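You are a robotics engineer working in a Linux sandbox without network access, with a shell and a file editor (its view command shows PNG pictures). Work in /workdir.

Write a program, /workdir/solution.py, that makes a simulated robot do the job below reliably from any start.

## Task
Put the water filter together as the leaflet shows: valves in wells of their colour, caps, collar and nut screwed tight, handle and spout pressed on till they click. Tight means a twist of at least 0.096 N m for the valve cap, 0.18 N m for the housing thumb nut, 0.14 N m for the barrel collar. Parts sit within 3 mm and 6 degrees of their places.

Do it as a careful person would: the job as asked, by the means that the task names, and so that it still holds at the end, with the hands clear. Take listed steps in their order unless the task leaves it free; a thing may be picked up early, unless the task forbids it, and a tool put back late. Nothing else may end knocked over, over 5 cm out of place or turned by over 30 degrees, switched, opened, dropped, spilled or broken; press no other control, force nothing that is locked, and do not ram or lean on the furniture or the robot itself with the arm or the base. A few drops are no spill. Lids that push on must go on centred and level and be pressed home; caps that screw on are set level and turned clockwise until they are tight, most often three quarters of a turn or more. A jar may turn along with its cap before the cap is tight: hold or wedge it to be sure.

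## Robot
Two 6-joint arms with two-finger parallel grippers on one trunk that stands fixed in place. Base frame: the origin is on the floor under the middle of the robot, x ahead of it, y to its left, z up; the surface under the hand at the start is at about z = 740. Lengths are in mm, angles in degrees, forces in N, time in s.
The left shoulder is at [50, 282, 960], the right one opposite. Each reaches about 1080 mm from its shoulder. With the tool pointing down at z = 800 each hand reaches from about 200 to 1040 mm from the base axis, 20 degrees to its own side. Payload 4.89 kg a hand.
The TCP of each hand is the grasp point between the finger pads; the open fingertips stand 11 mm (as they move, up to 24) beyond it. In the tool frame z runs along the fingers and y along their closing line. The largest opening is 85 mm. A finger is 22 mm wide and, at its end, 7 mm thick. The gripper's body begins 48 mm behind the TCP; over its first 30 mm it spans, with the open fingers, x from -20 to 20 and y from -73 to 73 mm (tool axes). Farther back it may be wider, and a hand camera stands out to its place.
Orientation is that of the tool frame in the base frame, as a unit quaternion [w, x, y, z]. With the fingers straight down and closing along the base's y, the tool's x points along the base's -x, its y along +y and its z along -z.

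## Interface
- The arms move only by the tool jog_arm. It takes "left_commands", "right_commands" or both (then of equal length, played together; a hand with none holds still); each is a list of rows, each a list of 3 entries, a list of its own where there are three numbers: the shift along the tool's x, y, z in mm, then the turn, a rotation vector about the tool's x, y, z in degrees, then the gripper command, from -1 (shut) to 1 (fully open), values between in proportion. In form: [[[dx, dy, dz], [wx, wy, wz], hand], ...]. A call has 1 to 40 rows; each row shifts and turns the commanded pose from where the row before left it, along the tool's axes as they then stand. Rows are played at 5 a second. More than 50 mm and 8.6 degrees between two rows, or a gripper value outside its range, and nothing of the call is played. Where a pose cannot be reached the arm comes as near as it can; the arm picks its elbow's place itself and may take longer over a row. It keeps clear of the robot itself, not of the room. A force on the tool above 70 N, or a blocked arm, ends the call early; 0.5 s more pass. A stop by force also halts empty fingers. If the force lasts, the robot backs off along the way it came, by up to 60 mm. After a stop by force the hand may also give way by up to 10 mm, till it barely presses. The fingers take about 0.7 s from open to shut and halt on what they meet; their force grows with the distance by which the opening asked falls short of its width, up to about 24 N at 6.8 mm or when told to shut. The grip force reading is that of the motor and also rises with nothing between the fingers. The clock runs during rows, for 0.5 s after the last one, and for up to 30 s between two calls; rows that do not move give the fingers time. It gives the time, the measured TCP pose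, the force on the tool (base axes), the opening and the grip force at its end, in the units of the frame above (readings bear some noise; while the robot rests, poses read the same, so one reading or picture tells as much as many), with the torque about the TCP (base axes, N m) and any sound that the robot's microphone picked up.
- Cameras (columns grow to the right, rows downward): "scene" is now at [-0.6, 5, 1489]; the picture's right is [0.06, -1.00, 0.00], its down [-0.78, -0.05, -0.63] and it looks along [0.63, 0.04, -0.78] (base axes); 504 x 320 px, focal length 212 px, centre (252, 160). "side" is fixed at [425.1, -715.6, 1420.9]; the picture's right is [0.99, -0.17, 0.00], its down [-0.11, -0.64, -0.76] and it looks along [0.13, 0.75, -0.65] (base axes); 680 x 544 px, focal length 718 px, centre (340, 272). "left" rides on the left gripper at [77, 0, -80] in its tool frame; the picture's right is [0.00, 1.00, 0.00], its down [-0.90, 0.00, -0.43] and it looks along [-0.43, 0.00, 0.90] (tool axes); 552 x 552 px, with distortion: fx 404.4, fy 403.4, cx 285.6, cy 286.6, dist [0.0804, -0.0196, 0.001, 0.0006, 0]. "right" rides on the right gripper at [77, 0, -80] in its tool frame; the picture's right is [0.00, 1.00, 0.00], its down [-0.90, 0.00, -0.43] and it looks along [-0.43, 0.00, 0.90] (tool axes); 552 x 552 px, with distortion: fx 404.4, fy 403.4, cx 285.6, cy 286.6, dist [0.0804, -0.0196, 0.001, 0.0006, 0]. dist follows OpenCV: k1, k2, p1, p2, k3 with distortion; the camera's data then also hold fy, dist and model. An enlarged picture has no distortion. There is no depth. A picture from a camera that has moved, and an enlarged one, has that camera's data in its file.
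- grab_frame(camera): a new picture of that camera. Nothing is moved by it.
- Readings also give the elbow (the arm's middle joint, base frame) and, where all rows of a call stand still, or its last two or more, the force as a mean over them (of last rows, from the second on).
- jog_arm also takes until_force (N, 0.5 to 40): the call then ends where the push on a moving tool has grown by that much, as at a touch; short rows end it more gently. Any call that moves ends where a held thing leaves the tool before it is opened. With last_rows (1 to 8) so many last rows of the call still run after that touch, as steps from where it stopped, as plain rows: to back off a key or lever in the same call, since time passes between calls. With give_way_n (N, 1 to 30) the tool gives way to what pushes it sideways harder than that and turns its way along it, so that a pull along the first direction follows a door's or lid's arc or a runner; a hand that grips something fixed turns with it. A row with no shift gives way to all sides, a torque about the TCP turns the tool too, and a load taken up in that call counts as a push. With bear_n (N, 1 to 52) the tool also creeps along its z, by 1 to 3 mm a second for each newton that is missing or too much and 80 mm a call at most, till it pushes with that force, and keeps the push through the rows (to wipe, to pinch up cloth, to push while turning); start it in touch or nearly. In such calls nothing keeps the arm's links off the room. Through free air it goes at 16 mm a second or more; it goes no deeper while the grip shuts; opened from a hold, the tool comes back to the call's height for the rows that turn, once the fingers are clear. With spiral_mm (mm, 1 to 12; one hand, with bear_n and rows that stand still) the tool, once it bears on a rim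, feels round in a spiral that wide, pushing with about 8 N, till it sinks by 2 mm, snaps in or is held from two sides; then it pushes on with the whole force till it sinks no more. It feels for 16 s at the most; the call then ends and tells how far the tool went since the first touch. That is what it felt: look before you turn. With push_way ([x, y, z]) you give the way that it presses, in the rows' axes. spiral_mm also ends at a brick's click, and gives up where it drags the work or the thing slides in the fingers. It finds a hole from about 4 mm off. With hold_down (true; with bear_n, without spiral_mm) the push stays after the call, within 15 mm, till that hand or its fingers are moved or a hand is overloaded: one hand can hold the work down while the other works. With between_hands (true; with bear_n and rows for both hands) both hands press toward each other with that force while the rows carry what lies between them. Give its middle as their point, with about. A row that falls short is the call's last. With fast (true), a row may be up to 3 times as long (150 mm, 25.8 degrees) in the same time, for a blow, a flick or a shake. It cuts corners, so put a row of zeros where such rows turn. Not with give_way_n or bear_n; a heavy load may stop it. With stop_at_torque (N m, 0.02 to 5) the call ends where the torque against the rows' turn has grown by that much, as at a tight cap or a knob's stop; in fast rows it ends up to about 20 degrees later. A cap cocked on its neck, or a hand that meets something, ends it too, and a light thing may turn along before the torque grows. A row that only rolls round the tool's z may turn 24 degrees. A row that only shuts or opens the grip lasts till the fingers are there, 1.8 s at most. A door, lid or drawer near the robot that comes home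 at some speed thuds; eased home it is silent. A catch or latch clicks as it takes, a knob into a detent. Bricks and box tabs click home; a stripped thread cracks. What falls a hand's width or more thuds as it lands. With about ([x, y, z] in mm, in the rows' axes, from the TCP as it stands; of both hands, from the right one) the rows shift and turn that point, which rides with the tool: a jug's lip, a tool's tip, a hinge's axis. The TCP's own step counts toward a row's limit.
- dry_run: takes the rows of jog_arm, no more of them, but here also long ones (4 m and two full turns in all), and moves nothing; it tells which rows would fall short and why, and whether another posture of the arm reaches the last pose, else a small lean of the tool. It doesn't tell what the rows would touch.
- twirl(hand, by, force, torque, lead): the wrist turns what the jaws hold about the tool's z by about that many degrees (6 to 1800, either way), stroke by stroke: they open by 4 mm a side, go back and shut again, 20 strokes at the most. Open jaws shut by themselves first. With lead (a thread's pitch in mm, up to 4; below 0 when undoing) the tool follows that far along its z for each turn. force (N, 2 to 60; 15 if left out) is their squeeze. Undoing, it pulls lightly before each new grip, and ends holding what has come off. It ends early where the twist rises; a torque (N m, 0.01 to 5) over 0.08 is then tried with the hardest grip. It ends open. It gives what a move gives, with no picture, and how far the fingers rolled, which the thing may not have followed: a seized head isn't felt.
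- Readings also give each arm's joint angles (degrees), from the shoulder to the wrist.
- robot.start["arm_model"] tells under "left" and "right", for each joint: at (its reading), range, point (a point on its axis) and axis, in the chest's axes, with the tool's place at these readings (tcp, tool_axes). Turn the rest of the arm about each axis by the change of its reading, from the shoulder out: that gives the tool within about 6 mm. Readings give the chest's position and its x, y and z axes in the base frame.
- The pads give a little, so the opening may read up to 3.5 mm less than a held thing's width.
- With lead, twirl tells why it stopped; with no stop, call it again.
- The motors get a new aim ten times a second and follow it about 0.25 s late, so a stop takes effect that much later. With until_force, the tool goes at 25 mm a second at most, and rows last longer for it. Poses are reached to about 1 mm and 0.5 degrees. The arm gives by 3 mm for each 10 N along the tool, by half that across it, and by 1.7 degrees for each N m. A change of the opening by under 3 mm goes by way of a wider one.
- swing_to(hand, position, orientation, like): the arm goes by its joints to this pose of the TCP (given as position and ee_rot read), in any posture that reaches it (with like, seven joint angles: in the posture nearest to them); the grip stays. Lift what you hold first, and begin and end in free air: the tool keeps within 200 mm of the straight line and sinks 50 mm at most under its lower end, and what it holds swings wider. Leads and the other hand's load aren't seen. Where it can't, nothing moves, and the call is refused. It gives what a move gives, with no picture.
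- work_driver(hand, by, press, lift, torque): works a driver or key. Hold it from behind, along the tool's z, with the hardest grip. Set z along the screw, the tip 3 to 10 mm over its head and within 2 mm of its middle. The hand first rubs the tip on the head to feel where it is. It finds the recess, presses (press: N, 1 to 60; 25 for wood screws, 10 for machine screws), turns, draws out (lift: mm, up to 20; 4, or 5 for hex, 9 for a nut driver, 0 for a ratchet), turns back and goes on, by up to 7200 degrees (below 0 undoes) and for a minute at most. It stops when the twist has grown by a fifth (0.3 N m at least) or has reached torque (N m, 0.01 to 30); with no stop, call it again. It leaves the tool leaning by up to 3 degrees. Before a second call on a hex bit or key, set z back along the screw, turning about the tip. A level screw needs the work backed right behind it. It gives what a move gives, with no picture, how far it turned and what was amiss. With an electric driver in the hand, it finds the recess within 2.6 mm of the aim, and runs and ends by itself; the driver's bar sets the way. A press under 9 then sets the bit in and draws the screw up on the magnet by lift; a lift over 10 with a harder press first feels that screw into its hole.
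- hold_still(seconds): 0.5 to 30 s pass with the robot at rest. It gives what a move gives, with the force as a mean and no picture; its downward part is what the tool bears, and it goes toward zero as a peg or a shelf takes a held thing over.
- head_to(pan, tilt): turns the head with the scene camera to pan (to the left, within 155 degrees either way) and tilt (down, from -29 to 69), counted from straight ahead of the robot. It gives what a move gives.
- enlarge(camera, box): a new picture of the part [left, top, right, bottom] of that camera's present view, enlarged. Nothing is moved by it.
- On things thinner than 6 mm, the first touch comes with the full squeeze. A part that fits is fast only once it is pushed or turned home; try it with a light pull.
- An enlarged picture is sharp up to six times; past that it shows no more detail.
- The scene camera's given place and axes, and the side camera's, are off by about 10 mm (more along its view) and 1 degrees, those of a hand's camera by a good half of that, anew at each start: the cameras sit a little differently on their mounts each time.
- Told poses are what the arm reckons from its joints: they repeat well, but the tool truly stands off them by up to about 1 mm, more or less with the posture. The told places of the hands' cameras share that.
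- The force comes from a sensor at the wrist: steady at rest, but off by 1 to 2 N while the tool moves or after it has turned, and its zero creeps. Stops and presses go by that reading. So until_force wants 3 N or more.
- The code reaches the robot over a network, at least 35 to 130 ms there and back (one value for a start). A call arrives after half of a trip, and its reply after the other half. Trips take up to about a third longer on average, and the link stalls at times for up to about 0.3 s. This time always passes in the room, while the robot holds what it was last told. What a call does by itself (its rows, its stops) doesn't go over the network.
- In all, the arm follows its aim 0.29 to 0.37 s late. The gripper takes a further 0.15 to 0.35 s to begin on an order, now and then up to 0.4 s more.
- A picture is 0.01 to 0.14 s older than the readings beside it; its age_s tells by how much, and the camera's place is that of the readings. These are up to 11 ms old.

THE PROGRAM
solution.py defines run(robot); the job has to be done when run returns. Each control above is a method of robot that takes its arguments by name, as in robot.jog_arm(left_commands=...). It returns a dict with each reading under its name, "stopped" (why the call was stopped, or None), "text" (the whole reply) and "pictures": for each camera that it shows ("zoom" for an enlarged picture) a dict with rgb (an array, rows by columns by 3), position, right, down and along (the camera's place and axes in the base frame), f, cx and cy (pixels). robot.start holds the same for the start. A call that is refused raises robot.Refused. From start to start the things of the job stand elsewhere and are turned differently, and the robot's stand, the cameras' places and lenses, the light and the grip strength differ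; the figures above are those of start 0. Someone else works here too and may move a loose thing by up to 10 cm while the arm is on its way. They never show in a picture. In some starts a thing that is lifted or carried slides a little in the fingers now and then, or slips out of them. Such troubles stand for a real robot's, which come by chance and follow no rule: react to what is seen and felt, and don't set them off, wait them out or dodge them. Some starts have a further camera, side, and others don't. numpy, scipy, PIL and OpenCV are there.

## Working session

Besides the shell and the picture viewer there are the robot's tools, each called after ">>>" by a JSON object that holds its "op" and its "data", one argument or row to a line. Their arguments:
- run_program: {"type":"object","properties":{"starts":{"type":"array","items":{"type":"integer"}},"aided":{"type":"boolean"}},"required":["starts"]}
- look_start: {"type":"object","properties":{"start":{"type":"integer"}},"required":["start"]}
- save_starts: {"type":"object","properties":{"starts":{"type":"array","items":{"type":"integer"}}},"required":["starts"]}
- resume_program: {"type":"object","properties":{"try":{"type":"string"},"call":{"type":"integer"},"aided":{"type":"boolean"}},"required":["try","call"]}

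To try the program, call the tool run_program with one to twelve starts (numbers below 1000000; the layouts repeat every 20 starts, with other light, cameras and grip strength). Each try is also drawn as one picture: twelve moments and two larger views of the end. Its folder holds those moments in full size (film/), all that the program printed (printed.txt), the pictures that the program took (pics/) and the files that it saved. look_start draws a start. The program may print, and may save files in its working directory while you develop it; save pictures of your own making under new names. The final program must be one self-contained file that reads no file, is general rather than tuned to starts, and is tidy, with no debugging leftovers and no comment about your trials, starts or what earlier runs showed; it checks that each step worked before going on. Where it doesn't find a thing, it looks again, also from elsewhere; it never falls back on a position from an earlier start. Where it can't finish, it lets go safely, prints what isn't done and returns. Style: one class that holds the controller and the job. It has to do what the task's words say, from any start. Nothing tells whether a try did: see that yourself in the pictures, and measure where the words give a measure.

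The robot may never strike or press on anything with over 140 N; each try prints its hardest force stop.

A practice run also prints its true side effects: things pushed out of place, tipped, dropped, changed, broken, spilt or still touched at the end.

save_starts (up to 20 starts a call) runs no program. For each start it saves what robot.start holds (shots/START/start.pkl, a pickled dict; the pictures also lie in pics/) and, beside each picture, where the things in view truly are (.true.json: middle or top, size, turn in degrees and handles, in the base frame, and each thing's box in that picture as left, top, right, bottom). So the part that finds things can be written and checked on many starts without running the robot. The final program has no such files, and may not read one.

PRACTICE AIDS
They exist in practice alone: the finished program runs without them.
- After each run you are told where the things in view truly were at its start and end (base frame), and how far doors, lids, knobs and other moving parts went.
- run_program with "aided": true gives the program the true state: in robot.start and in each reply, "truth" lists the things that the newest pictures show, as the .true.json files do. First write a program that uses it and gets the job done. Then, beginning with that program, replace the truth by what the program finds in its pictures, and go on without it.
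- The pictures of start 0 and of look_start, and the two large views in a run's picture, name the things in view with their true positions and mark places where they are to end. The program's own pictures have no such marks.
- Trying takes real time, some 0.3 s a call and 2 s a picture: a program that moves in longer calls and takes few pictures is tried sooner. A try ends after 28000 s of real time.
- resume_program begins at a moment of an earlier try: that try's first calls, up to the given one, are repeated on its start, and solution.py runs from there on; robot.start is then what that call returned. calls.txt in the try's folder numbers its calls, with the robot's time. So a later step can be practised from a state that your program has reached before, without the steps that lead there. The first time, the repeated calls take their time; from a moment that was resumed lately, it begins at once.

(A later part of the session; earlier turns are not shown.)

```bash
cd /workdir && cat src/a_geom.py src/b_parts.py
```

```text
from contextlib import suppress
from functools import cache
from types import SimpleNamespace as Bag

import cv2
import numpy as np
from scipy.ndimage import median_filter
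from scipy.spatial.transform import Rotation

# ---------------------------------------------------------------- geometry


def spin(vector):
    """Rotation matrix of a rotation vector in degrees."""
    return cv2.Rodrigues(np.radians(np.array(vector, float)))[0]


def turn_of(axes):
    """Rotation vector in degrees of a rotation matrix."""
    return np.degrees(Rotation.from_matrix(axes).as_rotvec())


def heading(axes):
    return float(np.degrees(np.arctan2(axes[1, 0], axes[0, 0])))


def tilt_of(axes):
    """How far a frame's z stands off the vertical, in degrees."""
    return float(np.degrees(np.arccos(np.clip(axes[2, 2], -1, 1))))


def aim_of(axes):
    """The heading toward which a frame's z is tilted."""
    return float(np.degrees(np.arctan2(axes[1, 2], axes[0, 2])))


def frame(position=(0, 0, 0), axes=None):
    pose = np.eye(4)
    pose[:3, 3] = position
    if axes is not None:
        pose[:3, :3] = axes
    return pose


def upright(x, y, z, yaw=0.0):
    return frame((x, y, z), spin((0, 0, yaw)))


def at_height(pose, z):
    return frame((*pose[:2, 3], z), pose[:3, :3])


def raised(pose, by):
    return frame((0, 0, by)) @ pose


def inverse(pose):
    return frame(-pose[:3, :3].T @ pose[:3, 3], pose[:3, :3].T)


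def carry(pose, points):
    return np.asarray(points, float) @ pose[:3, :3].T + pose[:3, 3]


def unit(vectors):
    return vectors / (np.linalg.norm(vectors, axis=-1, keepdims=True) + 1e-12)


def wrap(angle):
    return (angle + 180.0) % 360.0 - 180.0


def gap(a, b):
    """Distance of two places as seen from above."""
    return float(np.hypot(a[0] - b[0], a[1] - b[1]))


def lattice(*spans):
    """All points that take each coordinate from its span."""
    return np.stack(np.meshgrid(*spans, indexing="ij"), -1).reshape(-1, len(spans)).astype(float)


def spread(reach, spacing):
    return np.arange(-(reach // spacing), reach // spacing + 1) * spacing


# ---------------------------------------------------------------- the things of the job
# Lengths in mm. A turned body is a profile of (radius, height) pairs; the filter base's frame has
# its origin on the table under the blue well and its x toward the outlet.

TABLE = 740.0
DECK = 26.0


def shape(*lathes, tubes=(), hiders=()):
    """Turned bodies (x, profile) and bent tubes (radius, path); hiders are bodies that only block the view."""
    corners = np.array([(x, 0, z) for x, profile in lathes for _, z in profile])
    return Bag(lathes=list(lathes), tubes=list(tubes), hiders=list(hiders),
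               middle=(corners.min(0) + corners.max(0)) / 2)


def turned(*profile, tubes=()):
    """A body closed at both ends."""
    return shape((0, [(0, profile[0][1]), *profile, (0, profile[-1][1])]), tubes=tubes)


def bend(x, z, radius, first, last):
    return [(x + radius * np.cos(a), 0, z + radius * np.sin(a)) for a in np.radians(np.linspace(first, last, 16))]


SPOUT_TUBE = np.array([(0, 0, z) for z in range(26, 44)] + bend(14, 44, 14, 180, 90)
                      + [(x, 0, 58) for x in range(15, 25)] + bend(25, 49, 9, 90, 0)
                      + [(34, 0, z) for z in range(48, 39, -1)], float)
WELL = [(18.6, 25.6), (10.45, 25.6), (10.45, 35), (6.9, 34.9), (6.9, 25.6)]
BARREL = [(22.15, 29.5), (19, 29.5), (19, 99.6), (18.1, 100.6), (14.85, 100.6), (13.2, 99), (0, 99)]
ROD = [(3.95, 25.6), (3.95, 121.6), (2.9, 122.9), (0, 122.9)]
NIPPLE = [(5, 29.6), (5, 42.4), (4.2, 43.4), (0, 43.4)]
PLATE = lattice((-143, 147.5), (-37.5, 37.5), (0, DECK))
INLET = lattice((-162, -143), (-6, 6), (7, 19))
BASE_COLOURS = "red", "blue", "black", "pale"
SITES = {"red well": (-120.1, WELL), "barrel": (-60.05, BARREL), "blue well": (0, WELL), "rod": (64.05, ROD),
         "nipple": (127.15, NIPPLE)}


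def kind(colour, body, radius, height, width, hold, foot=0.0, lies=((90, 0),), even=False):
    """A kind of part.

    Width is what the fingers span, hold the fingertips' height on the part and foot its stand's height.
    Lies are the tilts, each with a turn about its own axis, at which it rests on its side.
    An even part is the same at both ends.
    """
    return Bag(colour=colour, shape=body, radius=radius, height=height, width=width, hold=hold, foot=foot, lies=lies,
               even=even)


VALVE = turned((6.45, 0.8), (6.45, 21.1), (5.5, 22))
KINDS = {
    "blue valve": kind("blue", VALVE, 6.5, 22, 13, 11.5, even=True),
    "red valve": kind("red", VALVE, 6.5, 22, 13, 11.5, even=True),
    "valve cap": kind("black", turned((11.25, 1), (12.2, 0), (15.05, 0), (15.05, 24.3), (13.05, 26.3)),
                      15.5, 27, 31, 11),
    "seal": kind("orange", turned((21.05, 0.3), (21.05, 4.6), (5.35, 5), (4.5, 4.2)), 21, 5, 42, -1.5, 17.8,
                 even=True),
    "carbon core": kind("black", turned((4.5, 0.5), (10.95, 0), (10.95, 69.3), (4.5, 68.8)), 11, 69.5, 22, 42,
                        even=True),
    "ceramic element": kind("pale", turned((11.65, 1), (12.95, 0), (21, 0), (21, 69.6), (12.95, 70), (11.65, 69)),
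                            21, 70, 42, 42, even=True),
    "filter housing": kind("teal", turned((23, 0), (26.7, 0), (26.7, 4.7), (25.95, 5.2), (25.95, 80.2), (22.95, 83.7),
                                          (4.3, 83.7)), 26.7, 84, 52, 54),
    "housing thumb nut": kind("yellow", turned((5.2, 0), (9.1, 0), (9.1, 4.3), (14.5, 4.3), (14.5, 13.9), (14.03, 14.9),
                                               (4.3, 14.9)), 15, 15, 30, 5.5),
    "piston": kind("pale", turned((13, 1), (13, 15.3), (6, 15.7), (6, 110.8), (4.45, 112.2)), 13, 112, 12, 84, 10,
                   lies=((94, 0),)),
    "barrel collar": kind("black", turned((20, 0), (23.8, 0), (24.05, 15), (22, 17), (6.6, 17)), 24.5, 17, 49, 3),
    "pump handle": kind("yellow", turned((7.5, 0), (12, 0), (12, 11), (21, 15.8), (21, 25), (17, 31.1)),
                        21, 33, 42, 11, lies=((90, 0), (55, 0))),
    "spout": kind("pale", turned((6.3, 0.85), (11.5, 0.85), (11.5, 22.1), tubes=[(3.43, SPOUT_TUBE)]),
                  11.5, 62, 23, 10, lies=((93, 75), (93, -75))),
}


def step(name, site, top, gates, seat, thread=None, snaps=False, free_at=None):
    """A step of the leaflet, with heights of the part's bottom over the deck.

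    The part clears its site above top, meets a narrow mouth at each gate and ends at its seat.
    With free_at the hand can bring it no lower, and it slides the rest of the way.
    """
    return Bag(name=name, kind=KINDS[name], site=site, top=top, gates=gates, seat=seat, thread=thread, snaps=snaps,
               free_at=free_at)


# Tight is the twist (N m) that the job asks for; from there a part is turned by nudges (degrees) until it is firm.
CAP_THREAD = Bag(pitch=2.0, turns=3, tight=0.096, nudge=1, firm=0.26)
NUT_THREAD = Bag(pitch=1.25, turns=6, tight=0.18, nudge=2, firm=0.65)
COLLAR_THREAD = Bag(pitch=3.0, turns=3, tight=0.14, nudge=1, firm=0.34)
STEPS = [
    step("blue valve", "blue well", 9, [9], 0),
    step("red valve", "red well", 9, [9], 0),
    step("valve cap", "blue well", 22, [9], 0, CAP_THREAD),
    step("valve cap", "red well", 22, [9], 0, CAP_THREAD),
    step("seal", "rod", 97, [97, 83], 0, free_at=34),
    step("carbon core", "rod", 97, [97], 5),
    step("ceramic element", "rod", 97, [74.5], 5),
    step("seal", "rod", 97, [97, 83], 75, free_at=78),
    step("filter housing", "rod", 97, [17, 3.5], 0),
    step("housing thumb nut", "rod", 97, [97], 84, NUT_THREAD),
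    step("piston", "barrel", 75, [75], 0),
    step("barrel collar", "barrel", 112, [99, 75], 65, COLLAR_THREAD),
    step("pump handle", "barrel", 112, [112], 98, snaps=True),
    step("spout", "nipple", 17.5, [17.5], 4, snaps=True),
]


def assembly(done, only=None):
    """The shape of the base with the parts of the done steps on it; only a site's or a step's edges count."""
    bodies = [(site, None, lathe) for site, lathe in SITES.items()]
    for one in done:
        profile = [(r, z + DECK + one.seat) for r, z in one.kind.shape.lathes[0][1]]
        bodies.append((one.site, one, (SITES[one.site][0], profile)))
    counts = [only is None or only is one or only == site for site, one, _ in bodies]
    return shape(*[body[2] for body, count in zip(bodies, counts) if count],
                 hiders=[body[2] for body, count in zip(bodies, counts) if not count])


def bulk(part, count=2, margin=0.0):
    """Points that fill the box around a kind of part."""
    reach = max([part.radius] + [radius + path[:, 0].max() for radius, path in part.shape.tubes])
    spans = (-part.radius, reach), (-part.radius, part.radius), (0, part.height)
    return lattice(*(np.linspace(low - margin, high + margin, count) for low, high in spans))


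def rings(body):
    """Middles and radii of circles that follow each other along a shape."""
    found = [(x, 0, z, r) for x, profile in body.lathes for a, b in zip(profile, profile[1:])
             for r, z in np.linspace(a, b, 2 + int(abs(b[1] - a[1]) / 10))]
    found = np.array(found + [(*point, r) for r, path in body.tubes for point in path])
    return found[:, :3], found[:, 3]


def circle(radius, count):
    angles = np.linspace(0, 2 * np.pi, count, endpoint=False)
    return radius * np.c_[np.cos(angles), np.sin(angles), 0 * angles]


def skin(body):
    """Points all over a shape."""
    return np.vstack([middle + circle(radius, 16) for middle, radius in zip(*rings(body))])


def extent(part, pose):
    """The heights of the lowest and of the highest point of a kind of part at a pose."""
    middles, radii = rings(part.shape)
    heights, sag = carry(pose, middles)[:, 2], radii * np.hypot(*pose[:2, 2])
    ends = carry(pose, [(0, 0, 0), (0, 0, part.height)])[:, 2]
    return min(*(heights - sag), *ends), max(*(heights + sag), *ends)


def end_for_end(part, pose):
    return pose @ frame(part.shape.middle, DOWN) @ frame(-part.shape.middle)


def on_table(part, pose):
    return raised(pose, TABLE - extent(part, pose)[0])
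```

```bash
cd /workdir && sed -n 1,420p src/e_job.py
```

```text
# ---------------------------------------------------------------- the job

STILL = ((0, 0, 0), (0, 0, 0))
HIGH = TABLE + 215
BEARING = 2.5
DETOUR = 40.0
DRAG = 45.0
SURE = 0.55
SLIDE = 30.0
SHIFTS = (0, 0, 45, -45, 90, 20, -70)


class Mishap(Exception):
    """Something did not go as planned."""


def retreat(pose):
    """The way of a hand that has let go: back along the fingers, and up."""
    back = pose @ frame((0, 0, -45))
    return back, at_height(back, max(HIGH + 10, back[2, 3]))


def headroom(kind):
    """How high a part is carried over other things, so that it clears them even if it slides down in the fingers."""
    return max(22.0, min(kind.height - kind.hold, SLIDE) + 5)


def cheapest(plans):
    return min(plans, key=lambda plan: plan.cost, default=Bag(cost=np.inf))


class FilterJob:
    """Drives the robot through the leaflet."""

    def __init__(self, robot):
        self.robot = robot
        self.now = dict(robot.start)
        self.lens = {hand: make_view(robot.start["pictures"][hand]) for hand in ARMS}
        self.mount = {hand: inverse(self.pose(hand)) @ self.lens[hand].told for hand in ARMS}
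        self.opening = dict.fromkeys(ARMS, 85.0)
        self.held = dict.fromkeys(ARMS)
        self.wood, self.calibrated = {}, set()
        self.chart = self.base = None
        self.things, self.done, self.sounds, self.tried = [], [], [], []

    # ------------------------------------------------------------ moving

    def call(self, name, **arguments):
        try:
            reply = getattr(self.robot, name)(**arguments)
        except self.robot.Refused as refusal:
            raise Mishap(f"{name} was refused: {refusal}") from refusal
        self.now.update(reply)
        self.sounds += [line for line in reply["text"].splitlines() if line.startswith("heard")]
        return reply

    def pose(self, hand):
        w, x, y, z = self.now[f"{hand}_ee_rot"]
        return frame(self.now[f"{hand}_position"], Rotation.from_quat([x, y, z, w]).as_matrix())

    def width(self, hand):
        return self.now[f"{hand}_gripper_width"]

    def jog(self, hand, rows, **options):
        """Plays rows of (shift, turn) or (shift, turn, opening) and sees to it that a held part is still there."""
        commands = []
        for shift, turn, *opening in rows:
            self.opening[hand] = min(85.0, *opening or [self.opening[hand]])
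            commands.append([[*map(float, shift)], [*map(float, turn)], float(self.opening[hand] / 42.5 - 1)])
        for first in range(0, len(commands), 40):
            reply = self.call("jog_arm", **{f"{hand}_commands": commands[first:first + 40]}, **options)
            held = self.held[hand]
            if held and (self.width(hand) < 0.5 * held.width or "left the tool" in (reply["stopped"] or "")):
                self.held[hand] = None
                raise Mishap(f"the {held.name} slipped out of the fingers")
            if reply["stopped"]:
                break
        return reply

    def move(self, hand, *goals, stride=45.0, **options):
        way = between(hand, [self.pose(hand), *goals], stride)
        links = [inverse(a) @ b for a, b in zip(way, way[1:])]
        rows = [(link[:3, 3], turn_of(link[:3, :3])) for link in links]
        if max(np.linalg.norm(turn) for _, turn in rows) > 8.5:
            options["fast"] = True
        reply = self.jog(hand, rows + [STILL], **options)
        if reply["stopped"] or np.linalg.norm(self.pose(hand)[:3, 3] - goals[-1][:3, 3]) > 12:
            raise Mishap(f"the {hand} hand did not get to its place ({reply['stopped'] or 'out of reach'})")

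    def grip(self, hand, opening):
        self.jog(hand, [(*STILL, opening)])

    def bodies(self, without=None):
        """Shapes and poses of the base with what is on it, and of the loose parts."""
        return [(assembly(self.done), self.base)] + [(KINDS[thing.name].shape, thing.pose)
                                                     for thing in self.things if thing is not without]

    def heights(self, without=None):
        """A chart of heights: stands and unknown things count as low, the base and the parts are drawn in."""
        heights = np.float32(12 * self.chart.covered * self.chart.usable)
        plate = cv2.convexHull(cells(carry(self.base, PLATE)).round().astype(np.int32))
        cv2.polylines(heights, [plate], True, 0, 6)
        if without and extent(KINDS[without.name], without.pose)[0] < TABLE + 2:
            for point, radius in zip(*rings(KINDS[without.name].shape)):
                stamp(heights, carry(without.pose, point), radius + 6, 0)
        cv2.fillConvexPoly(heights, plate, DECK)
        posts = [(place, 6) for place in carry(self.base, INLET * (0.97, 0, 1))]
        for body, pose in self.bodies(without):
            posts += [(carry(pose, point) + (0, 0, r * np.hypot(*pose[:2, 2])), r) for point, r in zip(*rings(body))]
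        for place, radius in sorted(posts, key=lambda post: post[0][2]):
            stamp(heights, place, radius, place[2] - TABLE)
        return TABLE + np.maximum(heights, self.chart.leaflet)

    def travel(self, hand, goal):
        """Goes to a pose over whatever stands in between, around the leaflet if that is lower."""
        self.park(other(hand))
        start, held, width = self.pose(hand), self.held[hand], max(self.width(hand), self.opening[hand])
        load = carry(held.pose, bulk(KINDS[held.name], 5)) if held else np.zeros((0, 3))
        heights = cv2.dilate(self.heights(), disc(12)) + (headroom(KINDS[held.name]) if held else 20)
        near, far = sorted((start, goal), key=lambda pose: pose[0, 3])
        ways = []
        for corner in ([], [frame((near[0, 3], *far[1:3, 3]), far[:3, :3])]):
            way = between(hand, [at_height(pose, 0) for pose in (start, *corner, goal)], 12, 6)
            spots = np.array([np.vstack([arm_points(hand, pose, width), carry(pose, load)]) for pose in way])
            floor = (np.maximum(lookup(heights, cells(spots), False), TABLE + 50) - spots[..., 2]).max(1)
            floor = np.maximum.accumulate(np.maximum(floor, start[2, 3] if held else HIGH))
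            floor = np.r_[floor[2:], floor[-1], floor[-1]]
            ways.append((floor[-1] + 40 * len(corner), [at_height(pose, z) for pose, z in zip(way, floor)]))
        self.move(hand, *min(ways, key=lambda way: way[0])[1], goal, stride=25 if held else 45)

    def soar(self, hand, goal):
        """Goes to a pose that is above everything on the table."""
        start = self.pose(hand)
        back = min(0.0, 780 / gap(start[:3, 3], ARMS[hand]) - 1) * (start[:2, 3] - ARMS[hand])
        self.move(hand, at_height(start, max(start[2, 3], HIGH)),
                  tool((*start[:2, 3] + back, goal[2, 3]), bearing_of(hand, start)[6]), goal)

    def park(self, hand):
        place = (400, 1.15 * ARMS[hand][1], TABLE + 350)
        if np.linalg.norm(self.pose(hand)[:3, 3] - place) > 20:
            self.soar(hand, tool(place, 0))

    def let_go(self, hand):
        """Opens the fingers a little and draws the hand back and up."""
        self.held[hand] = None
        self.grip(hand, self.width(hand) + (14 if self.opening[hand] == 0 else 0))
        self.move(hand, *retreat(self.pose(hand)), stride=25)

    # ------------------------------------------------------------ looking

    def see(self, hand, points=None):
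        """A view from a hand's camera, enlarged to some points if these are given."""
        if points is None:
            picture = self.call("grab_frame", camera=hand)["pictures"][hand]
        else:
            pixels = project(self.lens[hand], carry(inverse(self.pose(hand) @ self.mount[hand]), points))
            full = np.array(self.lens[hand].free.shape[::-1]) - 1
            side = int(np.clip(np.ptp(pixels, axis=0).max(), 100, full.min()))
            left, top = np.clip((pixels.min(0) + pixels.max(0) - side) / 2, 0, full - side).astype(int).tolist()
            picture = self.call("enlarge", camera=hand, box=[left, top, left + side, top + side])["pictures"]["zoom"]
        view = make_view(picture)
        view.hand, view.tool = hand, self.pose(hand)
        view.pose = view.tool @ self.mount[hand]
        view.free &= 1 - cover(view, view.tool, *finger_hulls(self.width(hand)))
        if hand in self.wood:
            view.colours = colours(view, self.wood[hand])
        return view

    def sweep(self, shift):
        """Pictures of the whole table from above."""
        views = []
        for hand in ARMS:
            self.park(other(hand))
            mine = []
            for x, y, pitch in ((700, 370, 14), (700, 90, 14), (450, 90, 25), (450, 370, 25)):
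                place = (x - abs(shift), np.sign(ARMS[hand][1]) * (y + shift), TABLE + 350)
                self.soar(hand, tool(place, 0, pitch - abs(shift) / 6))
                mine.append(self.see(hand))
            self.wood[hand] = np.median([wood_tint(view) for view in mine], axis=0)
            for view in mine:
                view.colours = colours(view, self.wood[hand])
            views += mine
        return views

    def surround(self, points):
        """Enlarged views of some points from all sides."""
        place, views = points.mean(0), []
        hand = min(ARMS, key=lambda hand: gap(place, ARMS[hand]))
        self.opening[hand], margins = 85.0, self.margins()
        for turn in (-135, -45, 45, 135):
            pose = tool((*place[:2], HIGH + 20), easy_yaw(hand, place) + turn) @ frame((50, 0, 0))
            if self.clears(hand, pose, margins) and not self.crowding(pose, 85, margins):
                self.travel(hand, pose)
                views.append(self.see(hand, points))
        return views

    def spot_base(self, view, guess):
        """The base's fit in one view, within a finger's width of a guess."""
        body, span = assembly(self.done), spread(28, 2)
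        tried = [slide([view], body, guess @ upright(0, 0, 0, yaw), lattice(span, span, spread(16, 4)), 2)
                 for yaw in spread(4, 2)]
        return refine([view], body, best_of(tried).pose, (5, 5, 5, 0, 0, 3), 6)

    def find_base(self, views):
        body, places = assembly(self.done), guess_base(chart_table(views)) + [self.base] * (self.base is not None)
        best = best_of(self.spot_base(view, guess) for guess in places for view in views
                       if edges_in(view, body, inverse(view.pose) @ guess).share > 0.6)
        if best.match < 0.35:
            raise Mishap("the filter base was not seen")
        self.base = at_height(best.pose, TABLE)
        if len(self.calibrated) == len(ARMS):
            self.base = refine(views, body, self.base, (3, 3, 0, 0, 0, 2)).pose

    def calibrate(self, hand):
        """Measures how the hand's camera really sits, from pictures of the base taken all round it."""
        self.park(other(hand))
        place = self.base[:2, 3]
        self.soar(hand, within_reach(hand, tool((*place, TABLE + 320), easy_yaw(hand, place), 20)))
        views = [self.see(hand)]
        for yaw, height in ((80, 190), (0, 190), (-80, 190), (-80, 310)):
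            self.move(hand, within_reach(hand, tool((*place, TABLE + height), yaw)))
            views.append(self.see(hand))
        self.solve_mount(hand, views)
        self.calibrated.add(hand)

    def solve_mount(self, hand, views):
        body, seen = assembly([]), [self.spot_base(view, self.base).pose for view in views]
        rough = np.linalg.lstsq(np.vstack([np.c_[-view.pose[:3, :3], np.eye(3, 2)] for view in views]),
                                np.hstack([pose[:3, 3] - (0, 0, TABLE) for pose in seen]), rcond=None)[0]

        def sight(view):
            return view, body, lambda x: inverse(view.pose @ frame(x[:3], spin(x[3:6]))) @ upright(*x[6:])

        found = fit([sight(view) for view in views], [*rough[:3], 0, 0, 0, *rough[3:], TABLE, heading(seen[2])],
                    [5, 5, 5, 1, 1, 1, 6, 6, 0.01, 2], (14, 10, 8, 6, 4, 3, 2.5))
        if found.match < 0.5:
            raise Mishap(f"the {hand} camera could not be measured")
        self.mount[hand] = self.mount[hand] @ frame(found.x[:3], spin(found.x[3:6]))
        self.base = upright(*found.x[6:])

    def missing(self):
        """Names of the parts that are still to be fitted and whose places are not known."""
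        names = [one.name for one in STEPS[len(self.done):]]
        for thing in self.things:
            names.remove(thing.name)
        return names

    def take_stock(self, views):
        """Lists the parts as they are laid out."""
        fits = [(name, found) for name in KINDS for found in find_standing(views, KINDS[name], self.chart, self.base)]
        for name, found in sorted(fits, key=lambda pair: -pair[1].match):
            apart = all(gap(found.pose[:3, 3], thing.pose[:3, 3]) > 15 for thing in self.things)
            if found.match > 0.45 and apart and name in self.missing():
                self.things.append(Bag(name=name, pose=found.pose))

    def keep_unmoved(self, views):
        """Forgets the parts that are no longer seen in their places."""
        fits = [judge(views, KINDS[thing.name], thing.pose, (1, 1, 0, 0, 0, 1), 2) for thing in self.things]
        self.things = [thing for thing, found in zip(self.things, fits)
                       if found.match > 0.42 and np.linalg.norm(found.x[:2]) < 2.5]

    def atop(self, view, kind):
        """Mask of where a part's colour shows on the filter although the filter has none of it there."""
        mask = view.colours[kind.colour] & silhouette(view, assembly(self.done), self.base)
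        for one in self.done:
            if one.kind.colour == kind.colour:
                mask &= 1 - silhouette(view, one.kind.shape, self.site(one, one.seat))
        return cv2.morphologyEx(mask, cv2.MORPH_OPEN, np.ones((7, 7))) * (kind.colour not in BASE_COLOURS)

    def unexplained(self, view, kind):
        """A view for seeking a kind of part, with the leaflet and the known things masked out."""
        leaflet = sum(charted(view, self.chart.leaflet > height, height) for height in range(0, 270, 15))
        solid, whole = (np.uint8(leaflet + sum(silhouette(view, *body, flats) for body in self.bodies()) == 0)
                        for flats in (False, True))
        atop = self.atop(view, kind)
        free = view.free & (solid | cv2.dilate(atop, np.ones((15, 15))))
        left = view.colours[kind.colour] & cv2.erode(whole, np.ones((5, 5))) | atop
        return Bag(**{**vars(view), "free": free, "colours": {kind.colour: left}})

    def note(self, name, found):
        """Lists a part if its fit is good enough and does not lie inside the table."""
        if found.match > 0.4 and extent(KINDS[name], found.pose)[0] > TABLE - 6:
            self.things.append(Bag(name=name, pose=settled(KINDS[name], found.pose)))

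    def make_out(self, views, kind, pose):
        """The best fit of a loose part in close views of where it is thought to be."""
        views = [self.unexplained(view, kind) for view in views]
        if not views:
            return best_of([])
        best = best_of([judge(views, kind, pose), *find_strayed(views, kind, self.chart, self.base)])
        if best.match < SURE + 0.1:
            place = meeting_place(views, kind, self.chart, self.base, carry(pose, kind.shape.middle))
            best = best_of([best, find_propped(views, kind, place)])
        return Bag(match=best.match, pose=right_way_round(views, kind, best).pose)

    def examine(self, name, pose):
        return self.make_out(self.surround(carry(pose, bulk(KINDS[name], margin=25))), KINDS[name], pose)

    def look_on_site(self, one):
        """Lists a step's part if it sits anywhere between the top of its site and its seat, or leans there."""
        kind, fits = one.kind, []
        views = self.surround(np.vstack([carry(self.site(one, level), bulk(kind, margin=15))
                                         for level in (one.seat, one.top)]))
        for level in np.arange(one.seat, one.top + 3, 3) if views else []:
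            body = Bag(**{**vars(kind.shape), "hiders": [
                (x - SITES[one.site][0], [(r, z - DECK - level) for r, z in profile])
                for x, profile in assembly(self.done).lathes]})
            fits.append(judge(views, kind, self.site(one, level), (1.5, 1.5, 2, 3, 3, 3), 3, body))
        if best_of(fits).match < SURE:
            loose = self.make_out(views, kind, self.site(one, (one.seat + one.top) / 2))
            if loose.match > SURE:
                fits.append(loose if len(seeing(views, kind, loose.pose)) > 2 else self.examine(one.name, loose.pose))
        self.note(one.name, best_of(fits))

    def search(self, views, name):
        """Looks for a part that has been moved or has fallen, among what the known things do not explain."""
        kind, places, fits = KINDS[name], [], []
        for found in find_strayed([self.unexplained(view, kind) for view in views], kind, self.chart, self.base):
            middle = carry(found.pose, kind.shape.middle)
            if found.match < 0.2 or len(fits) == 3 or best_of(fits).match > SURE:
                break
            if all(gap(middle, place) > 30 for place in places):
                places.append(middle)
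                fits.append(self.examine(name, found.pose))
        self.note(name, best_of(fits))

    def survey(self, one, shift):
        """Finds the base and all parts that are still loose; a part in a hand is put down on the way."""
        views = self.sweep(shift)
        self.find_base(views)
        for hand in ("right", "left"):
            if hand not in self.calibrated:
                self.calibrate(hand)
        for view in views:
            view.pose = view.tool @ self.mount[view.hand]
        first, self.chart = self.chart is None, chart_table(views)
        if first:
            self.take_stock(views)
        else:
            self.keep_unmoved(views)
        for hand in ARMS:
            if self.held[hand]:
                self.set_aside(hand)
        if one.name in self.missing():
            self.look_on_site(one)
        for name in self.missing():
            self.search(views, name)

    def check_scene(self, view):
        """Makes sure that nothing in view has been moved."""
        for body, pose in self.bodies():
            mask = silhouette(view, body, pose)
            if mask.any() and view.colours["wood"][mask > 0].mean() > 0.85:
                found = refine([view], body, pose, (1, 1, 0, 0, 0, 0))
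                if found.share > 0.95 and found.match < 0.2:
                    raise Mishap("something is no longer where it was")

    def site(self, one, height):
        """The pose of a step's part with its bottom at a height over the deck."""
        return self.base @ frame((SITES[one.site][0], 0, DECK + height))

    def on_site(self, one, pose):
        return gap(pose[:3, 3], self.site(one, 0)[:3, 3]) < 8 and tilt_of(pose) < 12

    # ------------------------------------------------------------ fetching

    def margins(self, without=None):
        """The chart of heights as it is, and grown by a little, by more and by much."""
        heights = self.heights(without)
        return [cv2.dilate(heights, disc(side)) + top for side, top in ((0, 0), (3, 1), (9, 3), (21, 6))]

    def crowding(self, pose, opening, margins, shifts=(0, 0, 0)):
        """How much of the hand would be in things, or close to them, at a pose or at some shifts of it."""
        spots = carry(pose, hand_points(round(opening))) + np.asarray(shifts)[..., None, :]
        return sum(weight * np.clip(lookup(chart, cells(spots), False) - spots[..., 2], 0, 5).sum(-1)
                   for chart, weight in zip(margins, (2, 0.5, 0.1, 0.01)))

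    def clears(self, hand, pose, margins):
        """Whether an arm can come down to a pose with its wrist clear of all things and of a wall behind the table."""
        wrist = wrist_points(hand, pose)
        return (all(reaches(hand, each) for each in (pose, at_height(pose, HIGH), retreat(pose)[1]))
                and (lookup(margins[-1], cells(wrist), False) + 8 < wrist[:, 2]).all()
                and max(*wrist[:, 0] + 30, carry(pose, hand_points(85))[:, 0].max() + 15) < self.chart.edge)

    def plan(self, one, thing, pose, grasp, width, slack, cost, margins):
        """A grasp as a plan for each hand that can take it; one like a grasp already tried costs more."""
        site = self.site(one, 230)[:3, 3]
        cost += sum(60 for tried in self.tried if gap(tried[:3, 3], grasp[:3, 3]) < 30
                    and np.linalg.norm(turn_of(tried[:3, :3].T @ grasp[:3, :3])) < 28)
        for hand in ARMS:
            if self.clears(hand, grasp, margins):
                effort = max(gap(grasp[:3, 3], ARMS[hand]), gap(site, ARMS[hand])) / 100
                yield Bag(cost=cost + effort + abs(wrist_turn(hand, grasp)) / 300, hand=hand, thing=thing, pose=pose,
                          grasp=grasp, width=width, opening=min(width + slack, 85.0))

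    def ready_plans(self, one, thing):
        """Plans to take a standing part so that it can go straight to its site."""
        kind, margins, site = one.kind, self.margins(without=thing), self.site(one, 230)[:3, 3]
        for grasp in top_grasps(kind, thing.pose) if tilt_of(thing.pose) < 12 else []:
            askew = 10 * abs((inverse(grasp) @ thing.pose)[1, 0]) * len(kind.shape.tubes)
            cost = self.crowding(grasp, kind.width + 16, margins) + 180 - tilt_of(grasp) + askew
            yield from (plan for plan in self.plan(one, thing, thing.pose, grasp, kind.width, 16, cost, margins)
                        if reaches(plan.hand, tool(site, easy_yaw(plan.hand, site))))

    def moving_plans(self, one, thing):
        """Plans to take a part in any way, to carry it to where there is room and if possible to stand it up."""
        kind, margins = one.kind, self.margins(without=thing)
        for pose, axes, width, places, costs in any_grasps(kind, thing.pose):
            turn = frame(axes=axes)
            held = inverse(turn) @ pose
            costs = costs + (tilt_of(tool((0, 0, 0), 0, resting_pitch(kind, held)) @ held) / 5
                             + (180 - tilt_of(axes)) / 30 + 6 * abs(axes[2, 1]))
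            way = places[:, None] + np.outer((0, 20, 60) if abs(axes[2, 1]) > 0.1 else [0], way_out(turn))
            for slack, risk in ((16, 0), (8, 4)):
                total = costs + risk + self.crowding(turn, width + slack, margins, way).max(1)
                grasp = frame(places[total.argmin()], axes)
                yield from self.plan(one, thing, pose, grasp, width, slack, total.min(), margins)

    def dragging_plans(self, one, thing):
        """Plans to set the shut fingertips on a part and to draw it to the side to which the hand leans."""
```

```bash
cd /workdir && sed -n 420,800p src/e_job.py
```

```text
        """Plans to set the shut fingertips on a part and to draw it to the side to which the hand leans."""
        kind, margins = one.kind, self.margins(without=thing)
        top = (*carry(thing.pose, kind.shape.middle)[:2], extent(kind, thing.pose)[1])
        for yaw, pitch in lattice(range(0, 360, 15), (-35, -20, 20, 35)):
            touch = tool(top, yaw, pitch) @ frame((np.sign(pitch) * (11 - 0.3 * kind.radius), 0, -tips(0)))
            way = np.outer(np.linspace(0, DRAG, 5), lean_of(touch))
            spots = carry(thing.pose, skin(kind.shape)) + way[1:, None]
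            blocked = (lookup(margins[0], cells(spots), False) > spots[..., 2] + 2).mean()
            cost = self.crowding(touch, 0, margins, way).max() + 300 * blocked
            yield from self.plan(one, thing, thing.pose, touch, 0, 0, cost, margins)

    def pick(self, plan):
        """Takes hold of a part, after a look from high up and one from close by."""
        hand, thing, grasp = plan.hand, plan.thing, plan.grasp
        kind, out = KINDS[thing.name], way_out(plan.grasp)
        depth = extent(kind, plan.pose)[1] - carry(grasp, lattice((-11, 11), [0], [tips(plan.width)]))[:, 2].min()
        above = frame((depth + 25) * out) @ grasp
        self.opening[hand] = 85.0
        self.travel(hand, at_height(above, max(HIGH, above[2, 3])))
        self.check_scene(self.see(hand))
        self.things = [rest for rest in self.things if rest is not thing]
        self.tried.append(grasp)
        self.opening[hand] = plan.opening
        self.move(hand, above)
        view = self.see(hand, carry(plan.pose, bulk(kind, margin=10)))
        near = slide([view], kind.shape, plan.pose, lattice(spread(9, 1), spread(9, 1), [0]), 0.8)
        found = best_of(refine_part([view], kind, pose, (3, 3, 0, 0, 0, 3), reach)
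                        for pose, reach in ((plan.pose, 3), (near.pose, 1.5)))
        if found.match < 0.25:
            raise Mishap(f"the {thing.name} is no longer where it was")
        grasp = frame(carry(found.pose, kind.shape.middle) - carry(plan.pose, kind.shape.middle)) @ grasp
        self.move(hand, frame((depth + 10) * out) @ grasp, grasp, stride=5, until_force=10)
        self.grip(hand, 0)
        if not -6 < self.width(hand) - plan.width < 4 or self.width(hand) < 2:
            raise Mishap(f"the fingers did not get hold of the {thing.name}")
        self.held[hand] = Bag(name=thing.name, width=self.width(hand),
                              pose=squared(inverse(self.pose(hand)) @ found.pose))

    def free_spot(self, hand):
        """The tool's pose for setting the held part down where there is room to take it up again."""
        held, margins, best = self.held[hand], self.margins(), (np.inf, None)
        kind = KINDS[held.name]
        rest = tool((0, 0, 0), 0, resting_pitch(kind, held.pose))
        corners = carry(rest, lattice((-11, 11), [0], [tips(held.width) + 1]))
        rest = raised(rest, TABLE - min(extent(kind, rest @ held.pose)[0], *corners[:, 2]))
        room = CELL * cv2.distanceTransform((margins[0] == TABLE) & self.chart.usable, cv2.DIST_L2, 3)
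        spots = lattice(range(330, 880, 40), spread(480, 40), [0])
        for spot, space in zip(spots, lookup(room, cells(spots), False)):
            for yaw in range(0, 360, 30) if space > kind.radius + 25 else []:
                poses = [upright(*spot, yaw) @ rest]
                if tilt_of(rest @ held.pose) > 12:
                    poses.append(tool(spot + (0, 0, TABLE + 25), aim_of(poses[0] @ held.pose), 50))
                if all(self.clears(hand, each, margins) for each in poses):
                    shared = reaches(other(hand), tool((*spot[:2], HIGH), easy_yaw(other(hand), spot)))
                    cost = (sum(self.crowding(each, held.width + 16, margins) for each in poses)
                            + max(0, abs(wrist_turn(hand, poses[-1])) - 120) / 10 + max(0, 110 - space) / 10
                            + gap(spot, self.pose(hand)[:3, 3]) / 300 + 2 * (not shared))
                    best = min(best, (cost, poses[0]), key=lambda pair: pair[0])
        if best[1] is None:
            raise Mishap(f"there is no room to put the {held.name} down")
        return best[1]

    def set_aside(self, hand):
        """Puts the held part down on a free spot of the table, as upright as the grasp allows."""
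        held, goal = self.held[hand], self.free_spot(hand)
        self.travel(hand, raised(goal, headroom(KINDS[held.name])))
        floor = (goal @ held.pose)[2, 3] - TABLE - DECK
        self.sink(hand, floor - 6, 4, [floor, floor - 5])
        pose = on_table(KINDS[held.name], self.pose(hand) @ held.pose)
        self.let_go(hand)
        if tilt_of(pose) < 12:
            self.things.append(Bag(name=held.name, pose=settled(KINDS[held.name], pose)))
        else:
            self.note(held.name, self.examine(held.name, pose))

    def drag(self, plan):
        """Draws a part out of a corner in which the fingers cannot get round it."""
        hand, thing, way = plan.hand, plan.thing, frame(DRAG * lean_of(plan.grasp))
        self.opening[hand] = 0.0
        self.travel(hand, raised(plan.grasp, 40))
        self.things = [rest for rest in self.things if rest is not thing]
        self.tried.append(plan.grasp)
        down = (-2 * plan.grasp[2, :3], (0, 0, 0))
        self.jog(hand, [down] * 25, until_force=4)
        self.jog(hand, [down])
        self.move(hand, way @ self.pose(hand), stride=3, until_force=12)
        self.let_go(hand)
        self.note(thing.name, self.examine(thing.name, way @ thing.pose))

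    def choose(self, one):
        """The best plan for a step's part, a stray one first, and its purpose: to fit, to move or to drag it."""
        things = [thing for thing in self.things if thing.name == one.name]
        strays = [thing for thing in things if tilt_of(thing.pose) > 12 or thing.pose[2, 3] > TABLE + DECK - 4]

        def best(plans):
            return cheapest(plan for thing in strays or things for plan in plans(one, thing))

        ready = best(self.ready_plans)
        if ready.cost < DETOUR or any(self.on_site(one, thing.pose) for thing in things):
            return ready, "fit"
        moving = best(self.moving_plans)
        if moving.cost > DETOUR * (1 if self.tried else 2):
            dragging = best(self.dragging_plans)
            if dragging.cost < min(ready.cost, moving.cost):
                return dragging, "drag"
        return (moving, "move") if moving.cost + DETOUR < ready.cost else (ready, "fit")

    def fetch(self, one):
        """Takes a step's part into a hand that reaches its site, and tells which hand."""
        for _ in range(6):
            plan, purpose = self.choose(one)
            if plan.cost == np.inf:
                raise Mishap(f"no {one.name} was found within reach")
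            if purpose == "drag":
                self.drag(plan)
                continue
            self.pick(plan)
            if purpose == "move" or not self.on_site(one, plan.pose):
                self.move(plan.hand, frame(25 * way_out(plan.grasp)) @ self.pose(plan.hand), stride=10)
            if purpose == "fit":
                self.tried.clear()
                return plan.hand
            self.set_aside(plan.hand)
        raise Mishap(f"the {one.name} could not be stood up")

    # ------------------------------------------------------------ fitting

    def working_yaw(self, hand, one):
        """A yaw of the hand that keeps the fingers off the site's neighbours and the camera's view clear."""
        place, along = self.site(one, 0)[:3, 3], heading(self.base)
        if one.kind.shape.tubes:
            return along - heading(DOWN @ self.held[hand].pose[:3, :3])
        offsets = {"red well": (40, 0, -30), "blue well": (220, 140)}.get(one.site, (140, -140, 40, -40))
        yaws = [along + offset for offset in offsets if abs(wrap(along + offset - easy_yaw(hand, place))) < 160]
        return yaws[0] if "well" in one.site else min(yaws, key=lambda yaw: abs(wrap(yaw)))

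    def holding_at(self, hand, one, level):
        """The tool's pose that has the held part upright over its site, at a level."""
        held, place = self.held[hand].pose, self.site(one, level)[:3, 3]
        axes = tool(place, self.working_yaw(hand, one))[:3, :3]
        axes = spin(np.degrees(np.cross(axes @ held[:3, 2], (0, 0, 1)))) @ axes
        return frame(place - axes @ held[:3, 3], axes)

    def level(self, hand):
        """Height of the held part's bottom over the deck."""
        return (self.pose(hand) @ self.held[hand].pose)[2, 3] - TABLE - DECK

    def measure_hold(self, hand, view):
        """Finds how the part sits in the fingers, in which it may have slid or tilted."""
        held, kind = self.held[hand], KINDS[self.held[hand].name]
        view = Bag(**{**vars(view), "pose": self.mount[hand], "free": view.free | bool(kind.shape.tubes)})
        shifts = lattice(spread(6, 1), [0], np.arange(-4, headroom(kind) - 4))
        tried = {tilt: slide([view], kind.shape, frame(axes=spin((0, tilt, 0))) @ held.pose, shifts, 0.8)
                 for tilt in spread(12, 3)}
        straight, tilted = (best_of(refine_part([view], kind, pose, (1.5, 1, 1.5, 0, tilt, 3 * len(kind.shape.tubes)))
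                                    for pose in (held.pose, near.pose))
                            for near, tilt in ((tried[0], 0), (best_of(tried.values()), 2)))
        found = tilted if tilted.match > straight.match + 0.15 else straight
        if found.match < 0.25:
            raise Mishap(f"the {held.name} could not be made out in the fingers")
        held.pose = found.pose

    def offer(self, hand, one):
        """Brings the held part right over its site, measuring both in one picture."""
        kind = one.kind
        self.travel(hand, self.holding_at(hand, one, one.top + headroom(kind)) @ frame((-0.8 * kind.radius, 0, 0)))
        view = self.see(hand, np.vstack([carry(self.site(one, one.top - 8), lattice(*[(-20, 20)] * 3)),
                                         carry(self.pose(hand) @ self.held[hand].pose, bulk(kind))]))
        self.measure_hold(hand, view)
        view.free &= 1 - cv2.dilate(silhouette(view, kind.shape, view.tool @ self.held[hand].pose), np.ones((9, 9)))
        found = refine([view], assembly(self.done, one.site), self.base, (2, 2, 0, 0, 0, 0), 4)
        if found.match < 0.25:
            raise Mishap(f"the {one.site} is not where it was")
        self.base = found.pose
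        self.move(hand, self.holding_at(hand, one, one.top + 8))

    def settle(self, hand, one):
        """Nudges the hand until the held part is within a hair of its site's axis."""
        for _ in range(4):
            miss = (self.site(one, self.level(hand)) - self.pose(hand) @ self.held[hand].pose)[:3, 3]
            if np.linalg.norm(miss) < 0.35:
                return
            self.jog(hand, [(0.7 * miss @ self.pose(hand)[:3, :3], (0, 0, 0))])

    def sink(self, hand, goal, force, gates):
        """Lowers the held part toward a level, slowly at the gates, until it pushes with a force."""
        level, rows = self.level(hand), []
        down = -self.pose(hand)[2, :3]
        while level > goal + 0.05:
            stride = 1.2 if any(-2 < level - gate < 6 for gate in gates) else 4.5
            rows.append((down * min(stride, level - goal), (0, 0, 0)))
            level -= stride
        self.jog(hand, rows + [STILL], until_force=force)

    def lower(self, hand, one, goal, enough):
        """Sinks the part until it is low enough, feeling round for the mouth wherever it catches."""
        force, stalls = 5, 0
        while self.level(hand) > enough:
            before = self.level(hand)
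            self.sink(hand, goal, force, [*one.gates, one.seat])
            if self.level(hand) > max(enough, before - 1.5):
                stalls += 1
                if stalls > 3:
                    raise Mishap(f"the {one.name} does not go onto the {one.site}")
                self.jog(hand, [STILL] * 2, bear_n=8, spiral_mm=1.5 + stalls)
                if self.level(hand) > max(enough, before - 3):
                    points = carry(self.pose(hand) @ self.held[hand].pose, bulk(one.kind, margin=12))
                    self.measure_hold(hand, self.see(hand, points))
            force = 8

    def insert(self, hand, one):
        """Lowers the part to where it is let go, screwed or pressed."""
        for gate in one.gates:
            if self.level(hand) > gate - 1:
                self.lower(hand, one, gate + 3, gate + 5)
                self.settle(hand, one)
        goal = one.free_at or one.seat + (one.thread.pitch * one.thread.turns if one.thread else 0)
        self.lower(hand, one, goal - (0 if one.free_at else 2), one.top - 3 if one.snaps else goal + 1.5)

    def press(self, hand, one):
        """Pushes the held part down, harder each time, until it clicks."""
        for force in (10, 20, 30, 40):
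            if any("snap" in sound or "click" in sound for sound in self.sounds):
                return
            self.sink(hand, one.seat - 2 - 0.3 * force, force, [one.seat, one.seat - 8])
        if self.level(hand) > one.seat + 1.5:
            raise Mishap(f"the {one.name} does not click home")

    def stroke_range(self, hand, one):
        """The wrist's turn at the start of a stroke, and its length; at the wells the fingers keep off the barrel."""
        if "well" not in one.site:
            return 160, 320
        askew = (bearing_of(hand, self.pose(hand))[6] - heading(self.base) + 90) % 180 - 90
        middle = wrist_turn(hand, self.pose(hand)) - askew
        return min(middle + 44, 165), min(middle + 44, 165) - max(middle - 44, -165)

    def twist(self, hand, one, rows, limit):
        """Plays rows that turn the gripped part, and tells the twist at their end, or the limit that stopped them."""
        reply = self.jog(hand, rows, stop_at_torque=limit)
        if abs(self.width(hand) - one.kind.width) > 5 or reply["stopped"] and "torque" not in reply["stopped"]:
            raise Mishap(f"the fingers lost the {one.name} while turning it")
        return limit if reply["stopped"] else reply[f"{hand}_ft_torque"][2]

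    def regrip(self, hand, one, start, left):
        """Takes a new hold, with the wrist at a stroke's start, of a part that has some degrees left to go."""
        pose, kind = self.pose(hand), one.kind
        height = self.site(one, one.seat + one.thread.pitch * left / 360 + kind.hold + tips(kind.width))[2, 3]
        self.jog(hand, [(*STILL, kind.width + 11), advancing(pose[2, 3] - height),
                        *rolling(wrist_turn(hand, pose) - start), (*STILL, 0)])

    def screw(self, hand, one, left):
        """Runs the held part some degrees down its thread, to shortly before its end, and tightens it."""
        middle = carry(self.pose(hand) @ self.held[hand].pose, (0, 0, one.kind.hold + tips(one.kind.width)))
        self.held[hand] = None
        self.grip(hand, one.kind.width + 11)
        self.move(hand, tool(middle, bearing_of(hand, self.pose(hand))[6]))
        start, span = self.stroke_range(hand, one)
        for _ in range(40):
            if left < 50:
                break
            self.regrip(hand, one, start, left)
            stroke = rolling(min(span, left - 40), one.thread.pitch)
            self.twist(hand, one, [advancing(BEARING), *stroke, STILL, advancing(-BEARING)], 0.3 + span / 1000)
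            left -= start - wrist_turn(hand, self.pose(hand))
        self.tighten(hand, one, start, span)

    def wring(self, hand, one, angle):
        """Turns the gripped part in small steps, no further than till it is firm; tells the greatest twist."""
        twists = [0.0]
        while angle > 0 and twists[-1] < one.thread.firm:
            turn = min(angle, one.thread.nudge if twists[-1] > one.thread.tight else 4)
            twists.append(self.twist(hand, one, rolling(turn), 1.0))
            angle -= turn
        return max(twists)

    def tighten(self, hand, one, start, span):
        """Turns on until the part is firm; fingers that slip before that make the more strokes the weaker they are."""
        peaks = []
        for count in range(18):
            back = 7 * (count % 4)
            self.regrip(hand, one, start - back, 0)
            peaks.append(self.wring(hand, one, min(span - back, 60)))
            if peaks[-1] >= one.thread.firm or sum(max(peak - one.thread.tight, 0) for peak in peaks) > 2:
                break
        if max(peaks[-2:]) < one.thread.tight + 0.03:
            raise Mishap(f"the {one.name} does not get tight")

    def inspect(self, hand, one):
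        """Looks whether a step's part has stayed in its seat, and where the base now is."""
        view = self.see(hand)
        found = refine([view], assembly(self.done + [one]), self.base, (3, 3, 0, 0, 0, 2), 6)
        if found.match > 0.3:
            self.base = found.pose
        found = refine([view], assembly(self.done + [one], one), self.base, (0.3, 0.3, 2, 0, 0, 0))
        if found.match < 0.22 or not -4.5 < found.x[2] < 3:
            raise Mishap(f"the {one.name} was not seen in its seat")

    def install(self, one):
        """Does a step of the leaflet; a part that is already on its site is taken on from there."""
        there = [thing for thing in self.things if thing.name == one.name and self.on_site(one, thing.pose)]
        above = there[0].pose[2, 3] - self.site(one, one.seat)[2, 3] if there else np.inf
        if above < 2 and not (one.thread or one.snaps):
            self.things = [thing for thing in self.things if thing is not there[0]]
            return
        hand = self.fetch(one)
        if not self.on_site(one, self.pose(hand) @ self.held[hand].pose):
            above = np.inf
            self.offer(hand, one)
            self.sounds.clear()
        self.insert(hand, one)
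        if one.thread:
            self.screw(hand, one, 360 * min(one.thread.turns, (above - 0.5) / one.thread.pitch))
        if one.snaps:
            self.press(hand, one)
        self.let_go(hand)
        self.inspect(hand, one)

    # ------------------------------------------------------------ the whole

    def back_out(self, one):
        """Raises the hands after a mishap; a part that is well onto its site, or may be fast on it, is left there."""
        caught = one.top + 5 if one.thread or one.snaps else one.gates[0] - 3
        for hand in ARMS:
            pose, held = self.pose(hand), self.held[hand]
            with suppress(Mishap):
                if held and not (self.on_site(one, pose @ held.pose) and self.level(hand) < caught):
                    self.move(hand, at_height(pose, max(pose[2, 3], HIGH + 40)), stride=15)
                elif held or pose[2, 3] < HIGH - 5:
                    self.let_go(hand)
            if not self.held[hand]:
                self.opening[hand] = 85.0

    def persist(self, one):
        """Tries a step until it has worked, with a new look at the table, from elsewhere, after each mishap."""
        for attempt, shift in enumerate(SHIFTS):
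            try:
                if attempt:
                    self.back_out(one)
                if attempt or self.chart is None:
                    self.survey(one, shift)
                self.install(one)
                return True
            except Mishap as mishap:
                print(f"{one.name}: {mishap}")
        return False

    def clear_hands(self, one):
        """Puts down what a hand still holds and takes both hands away from the work."""
        try:
            self.back_out(one)
            for hand in ARMS:
                if self.held[hand]:
                    self.set_aside(hand)
            for hand in ARMS:
                self.park(hand)
        except Mishap as mishap:
            print(f"The hands could not be cleared: {mishap}")

    def work(self):
        for one in STEPS:
            self.sounds.clear()
            if not self.persist(one):
                print("Not done:", ", ".join(f"{rest.name} on the {rest.site}" for rest in STEPS[len(self.done):]))
                break
            self.done.append(one)
        self.clear_hands(one)


def run(robot):
    FilterJob(robot).work()
```

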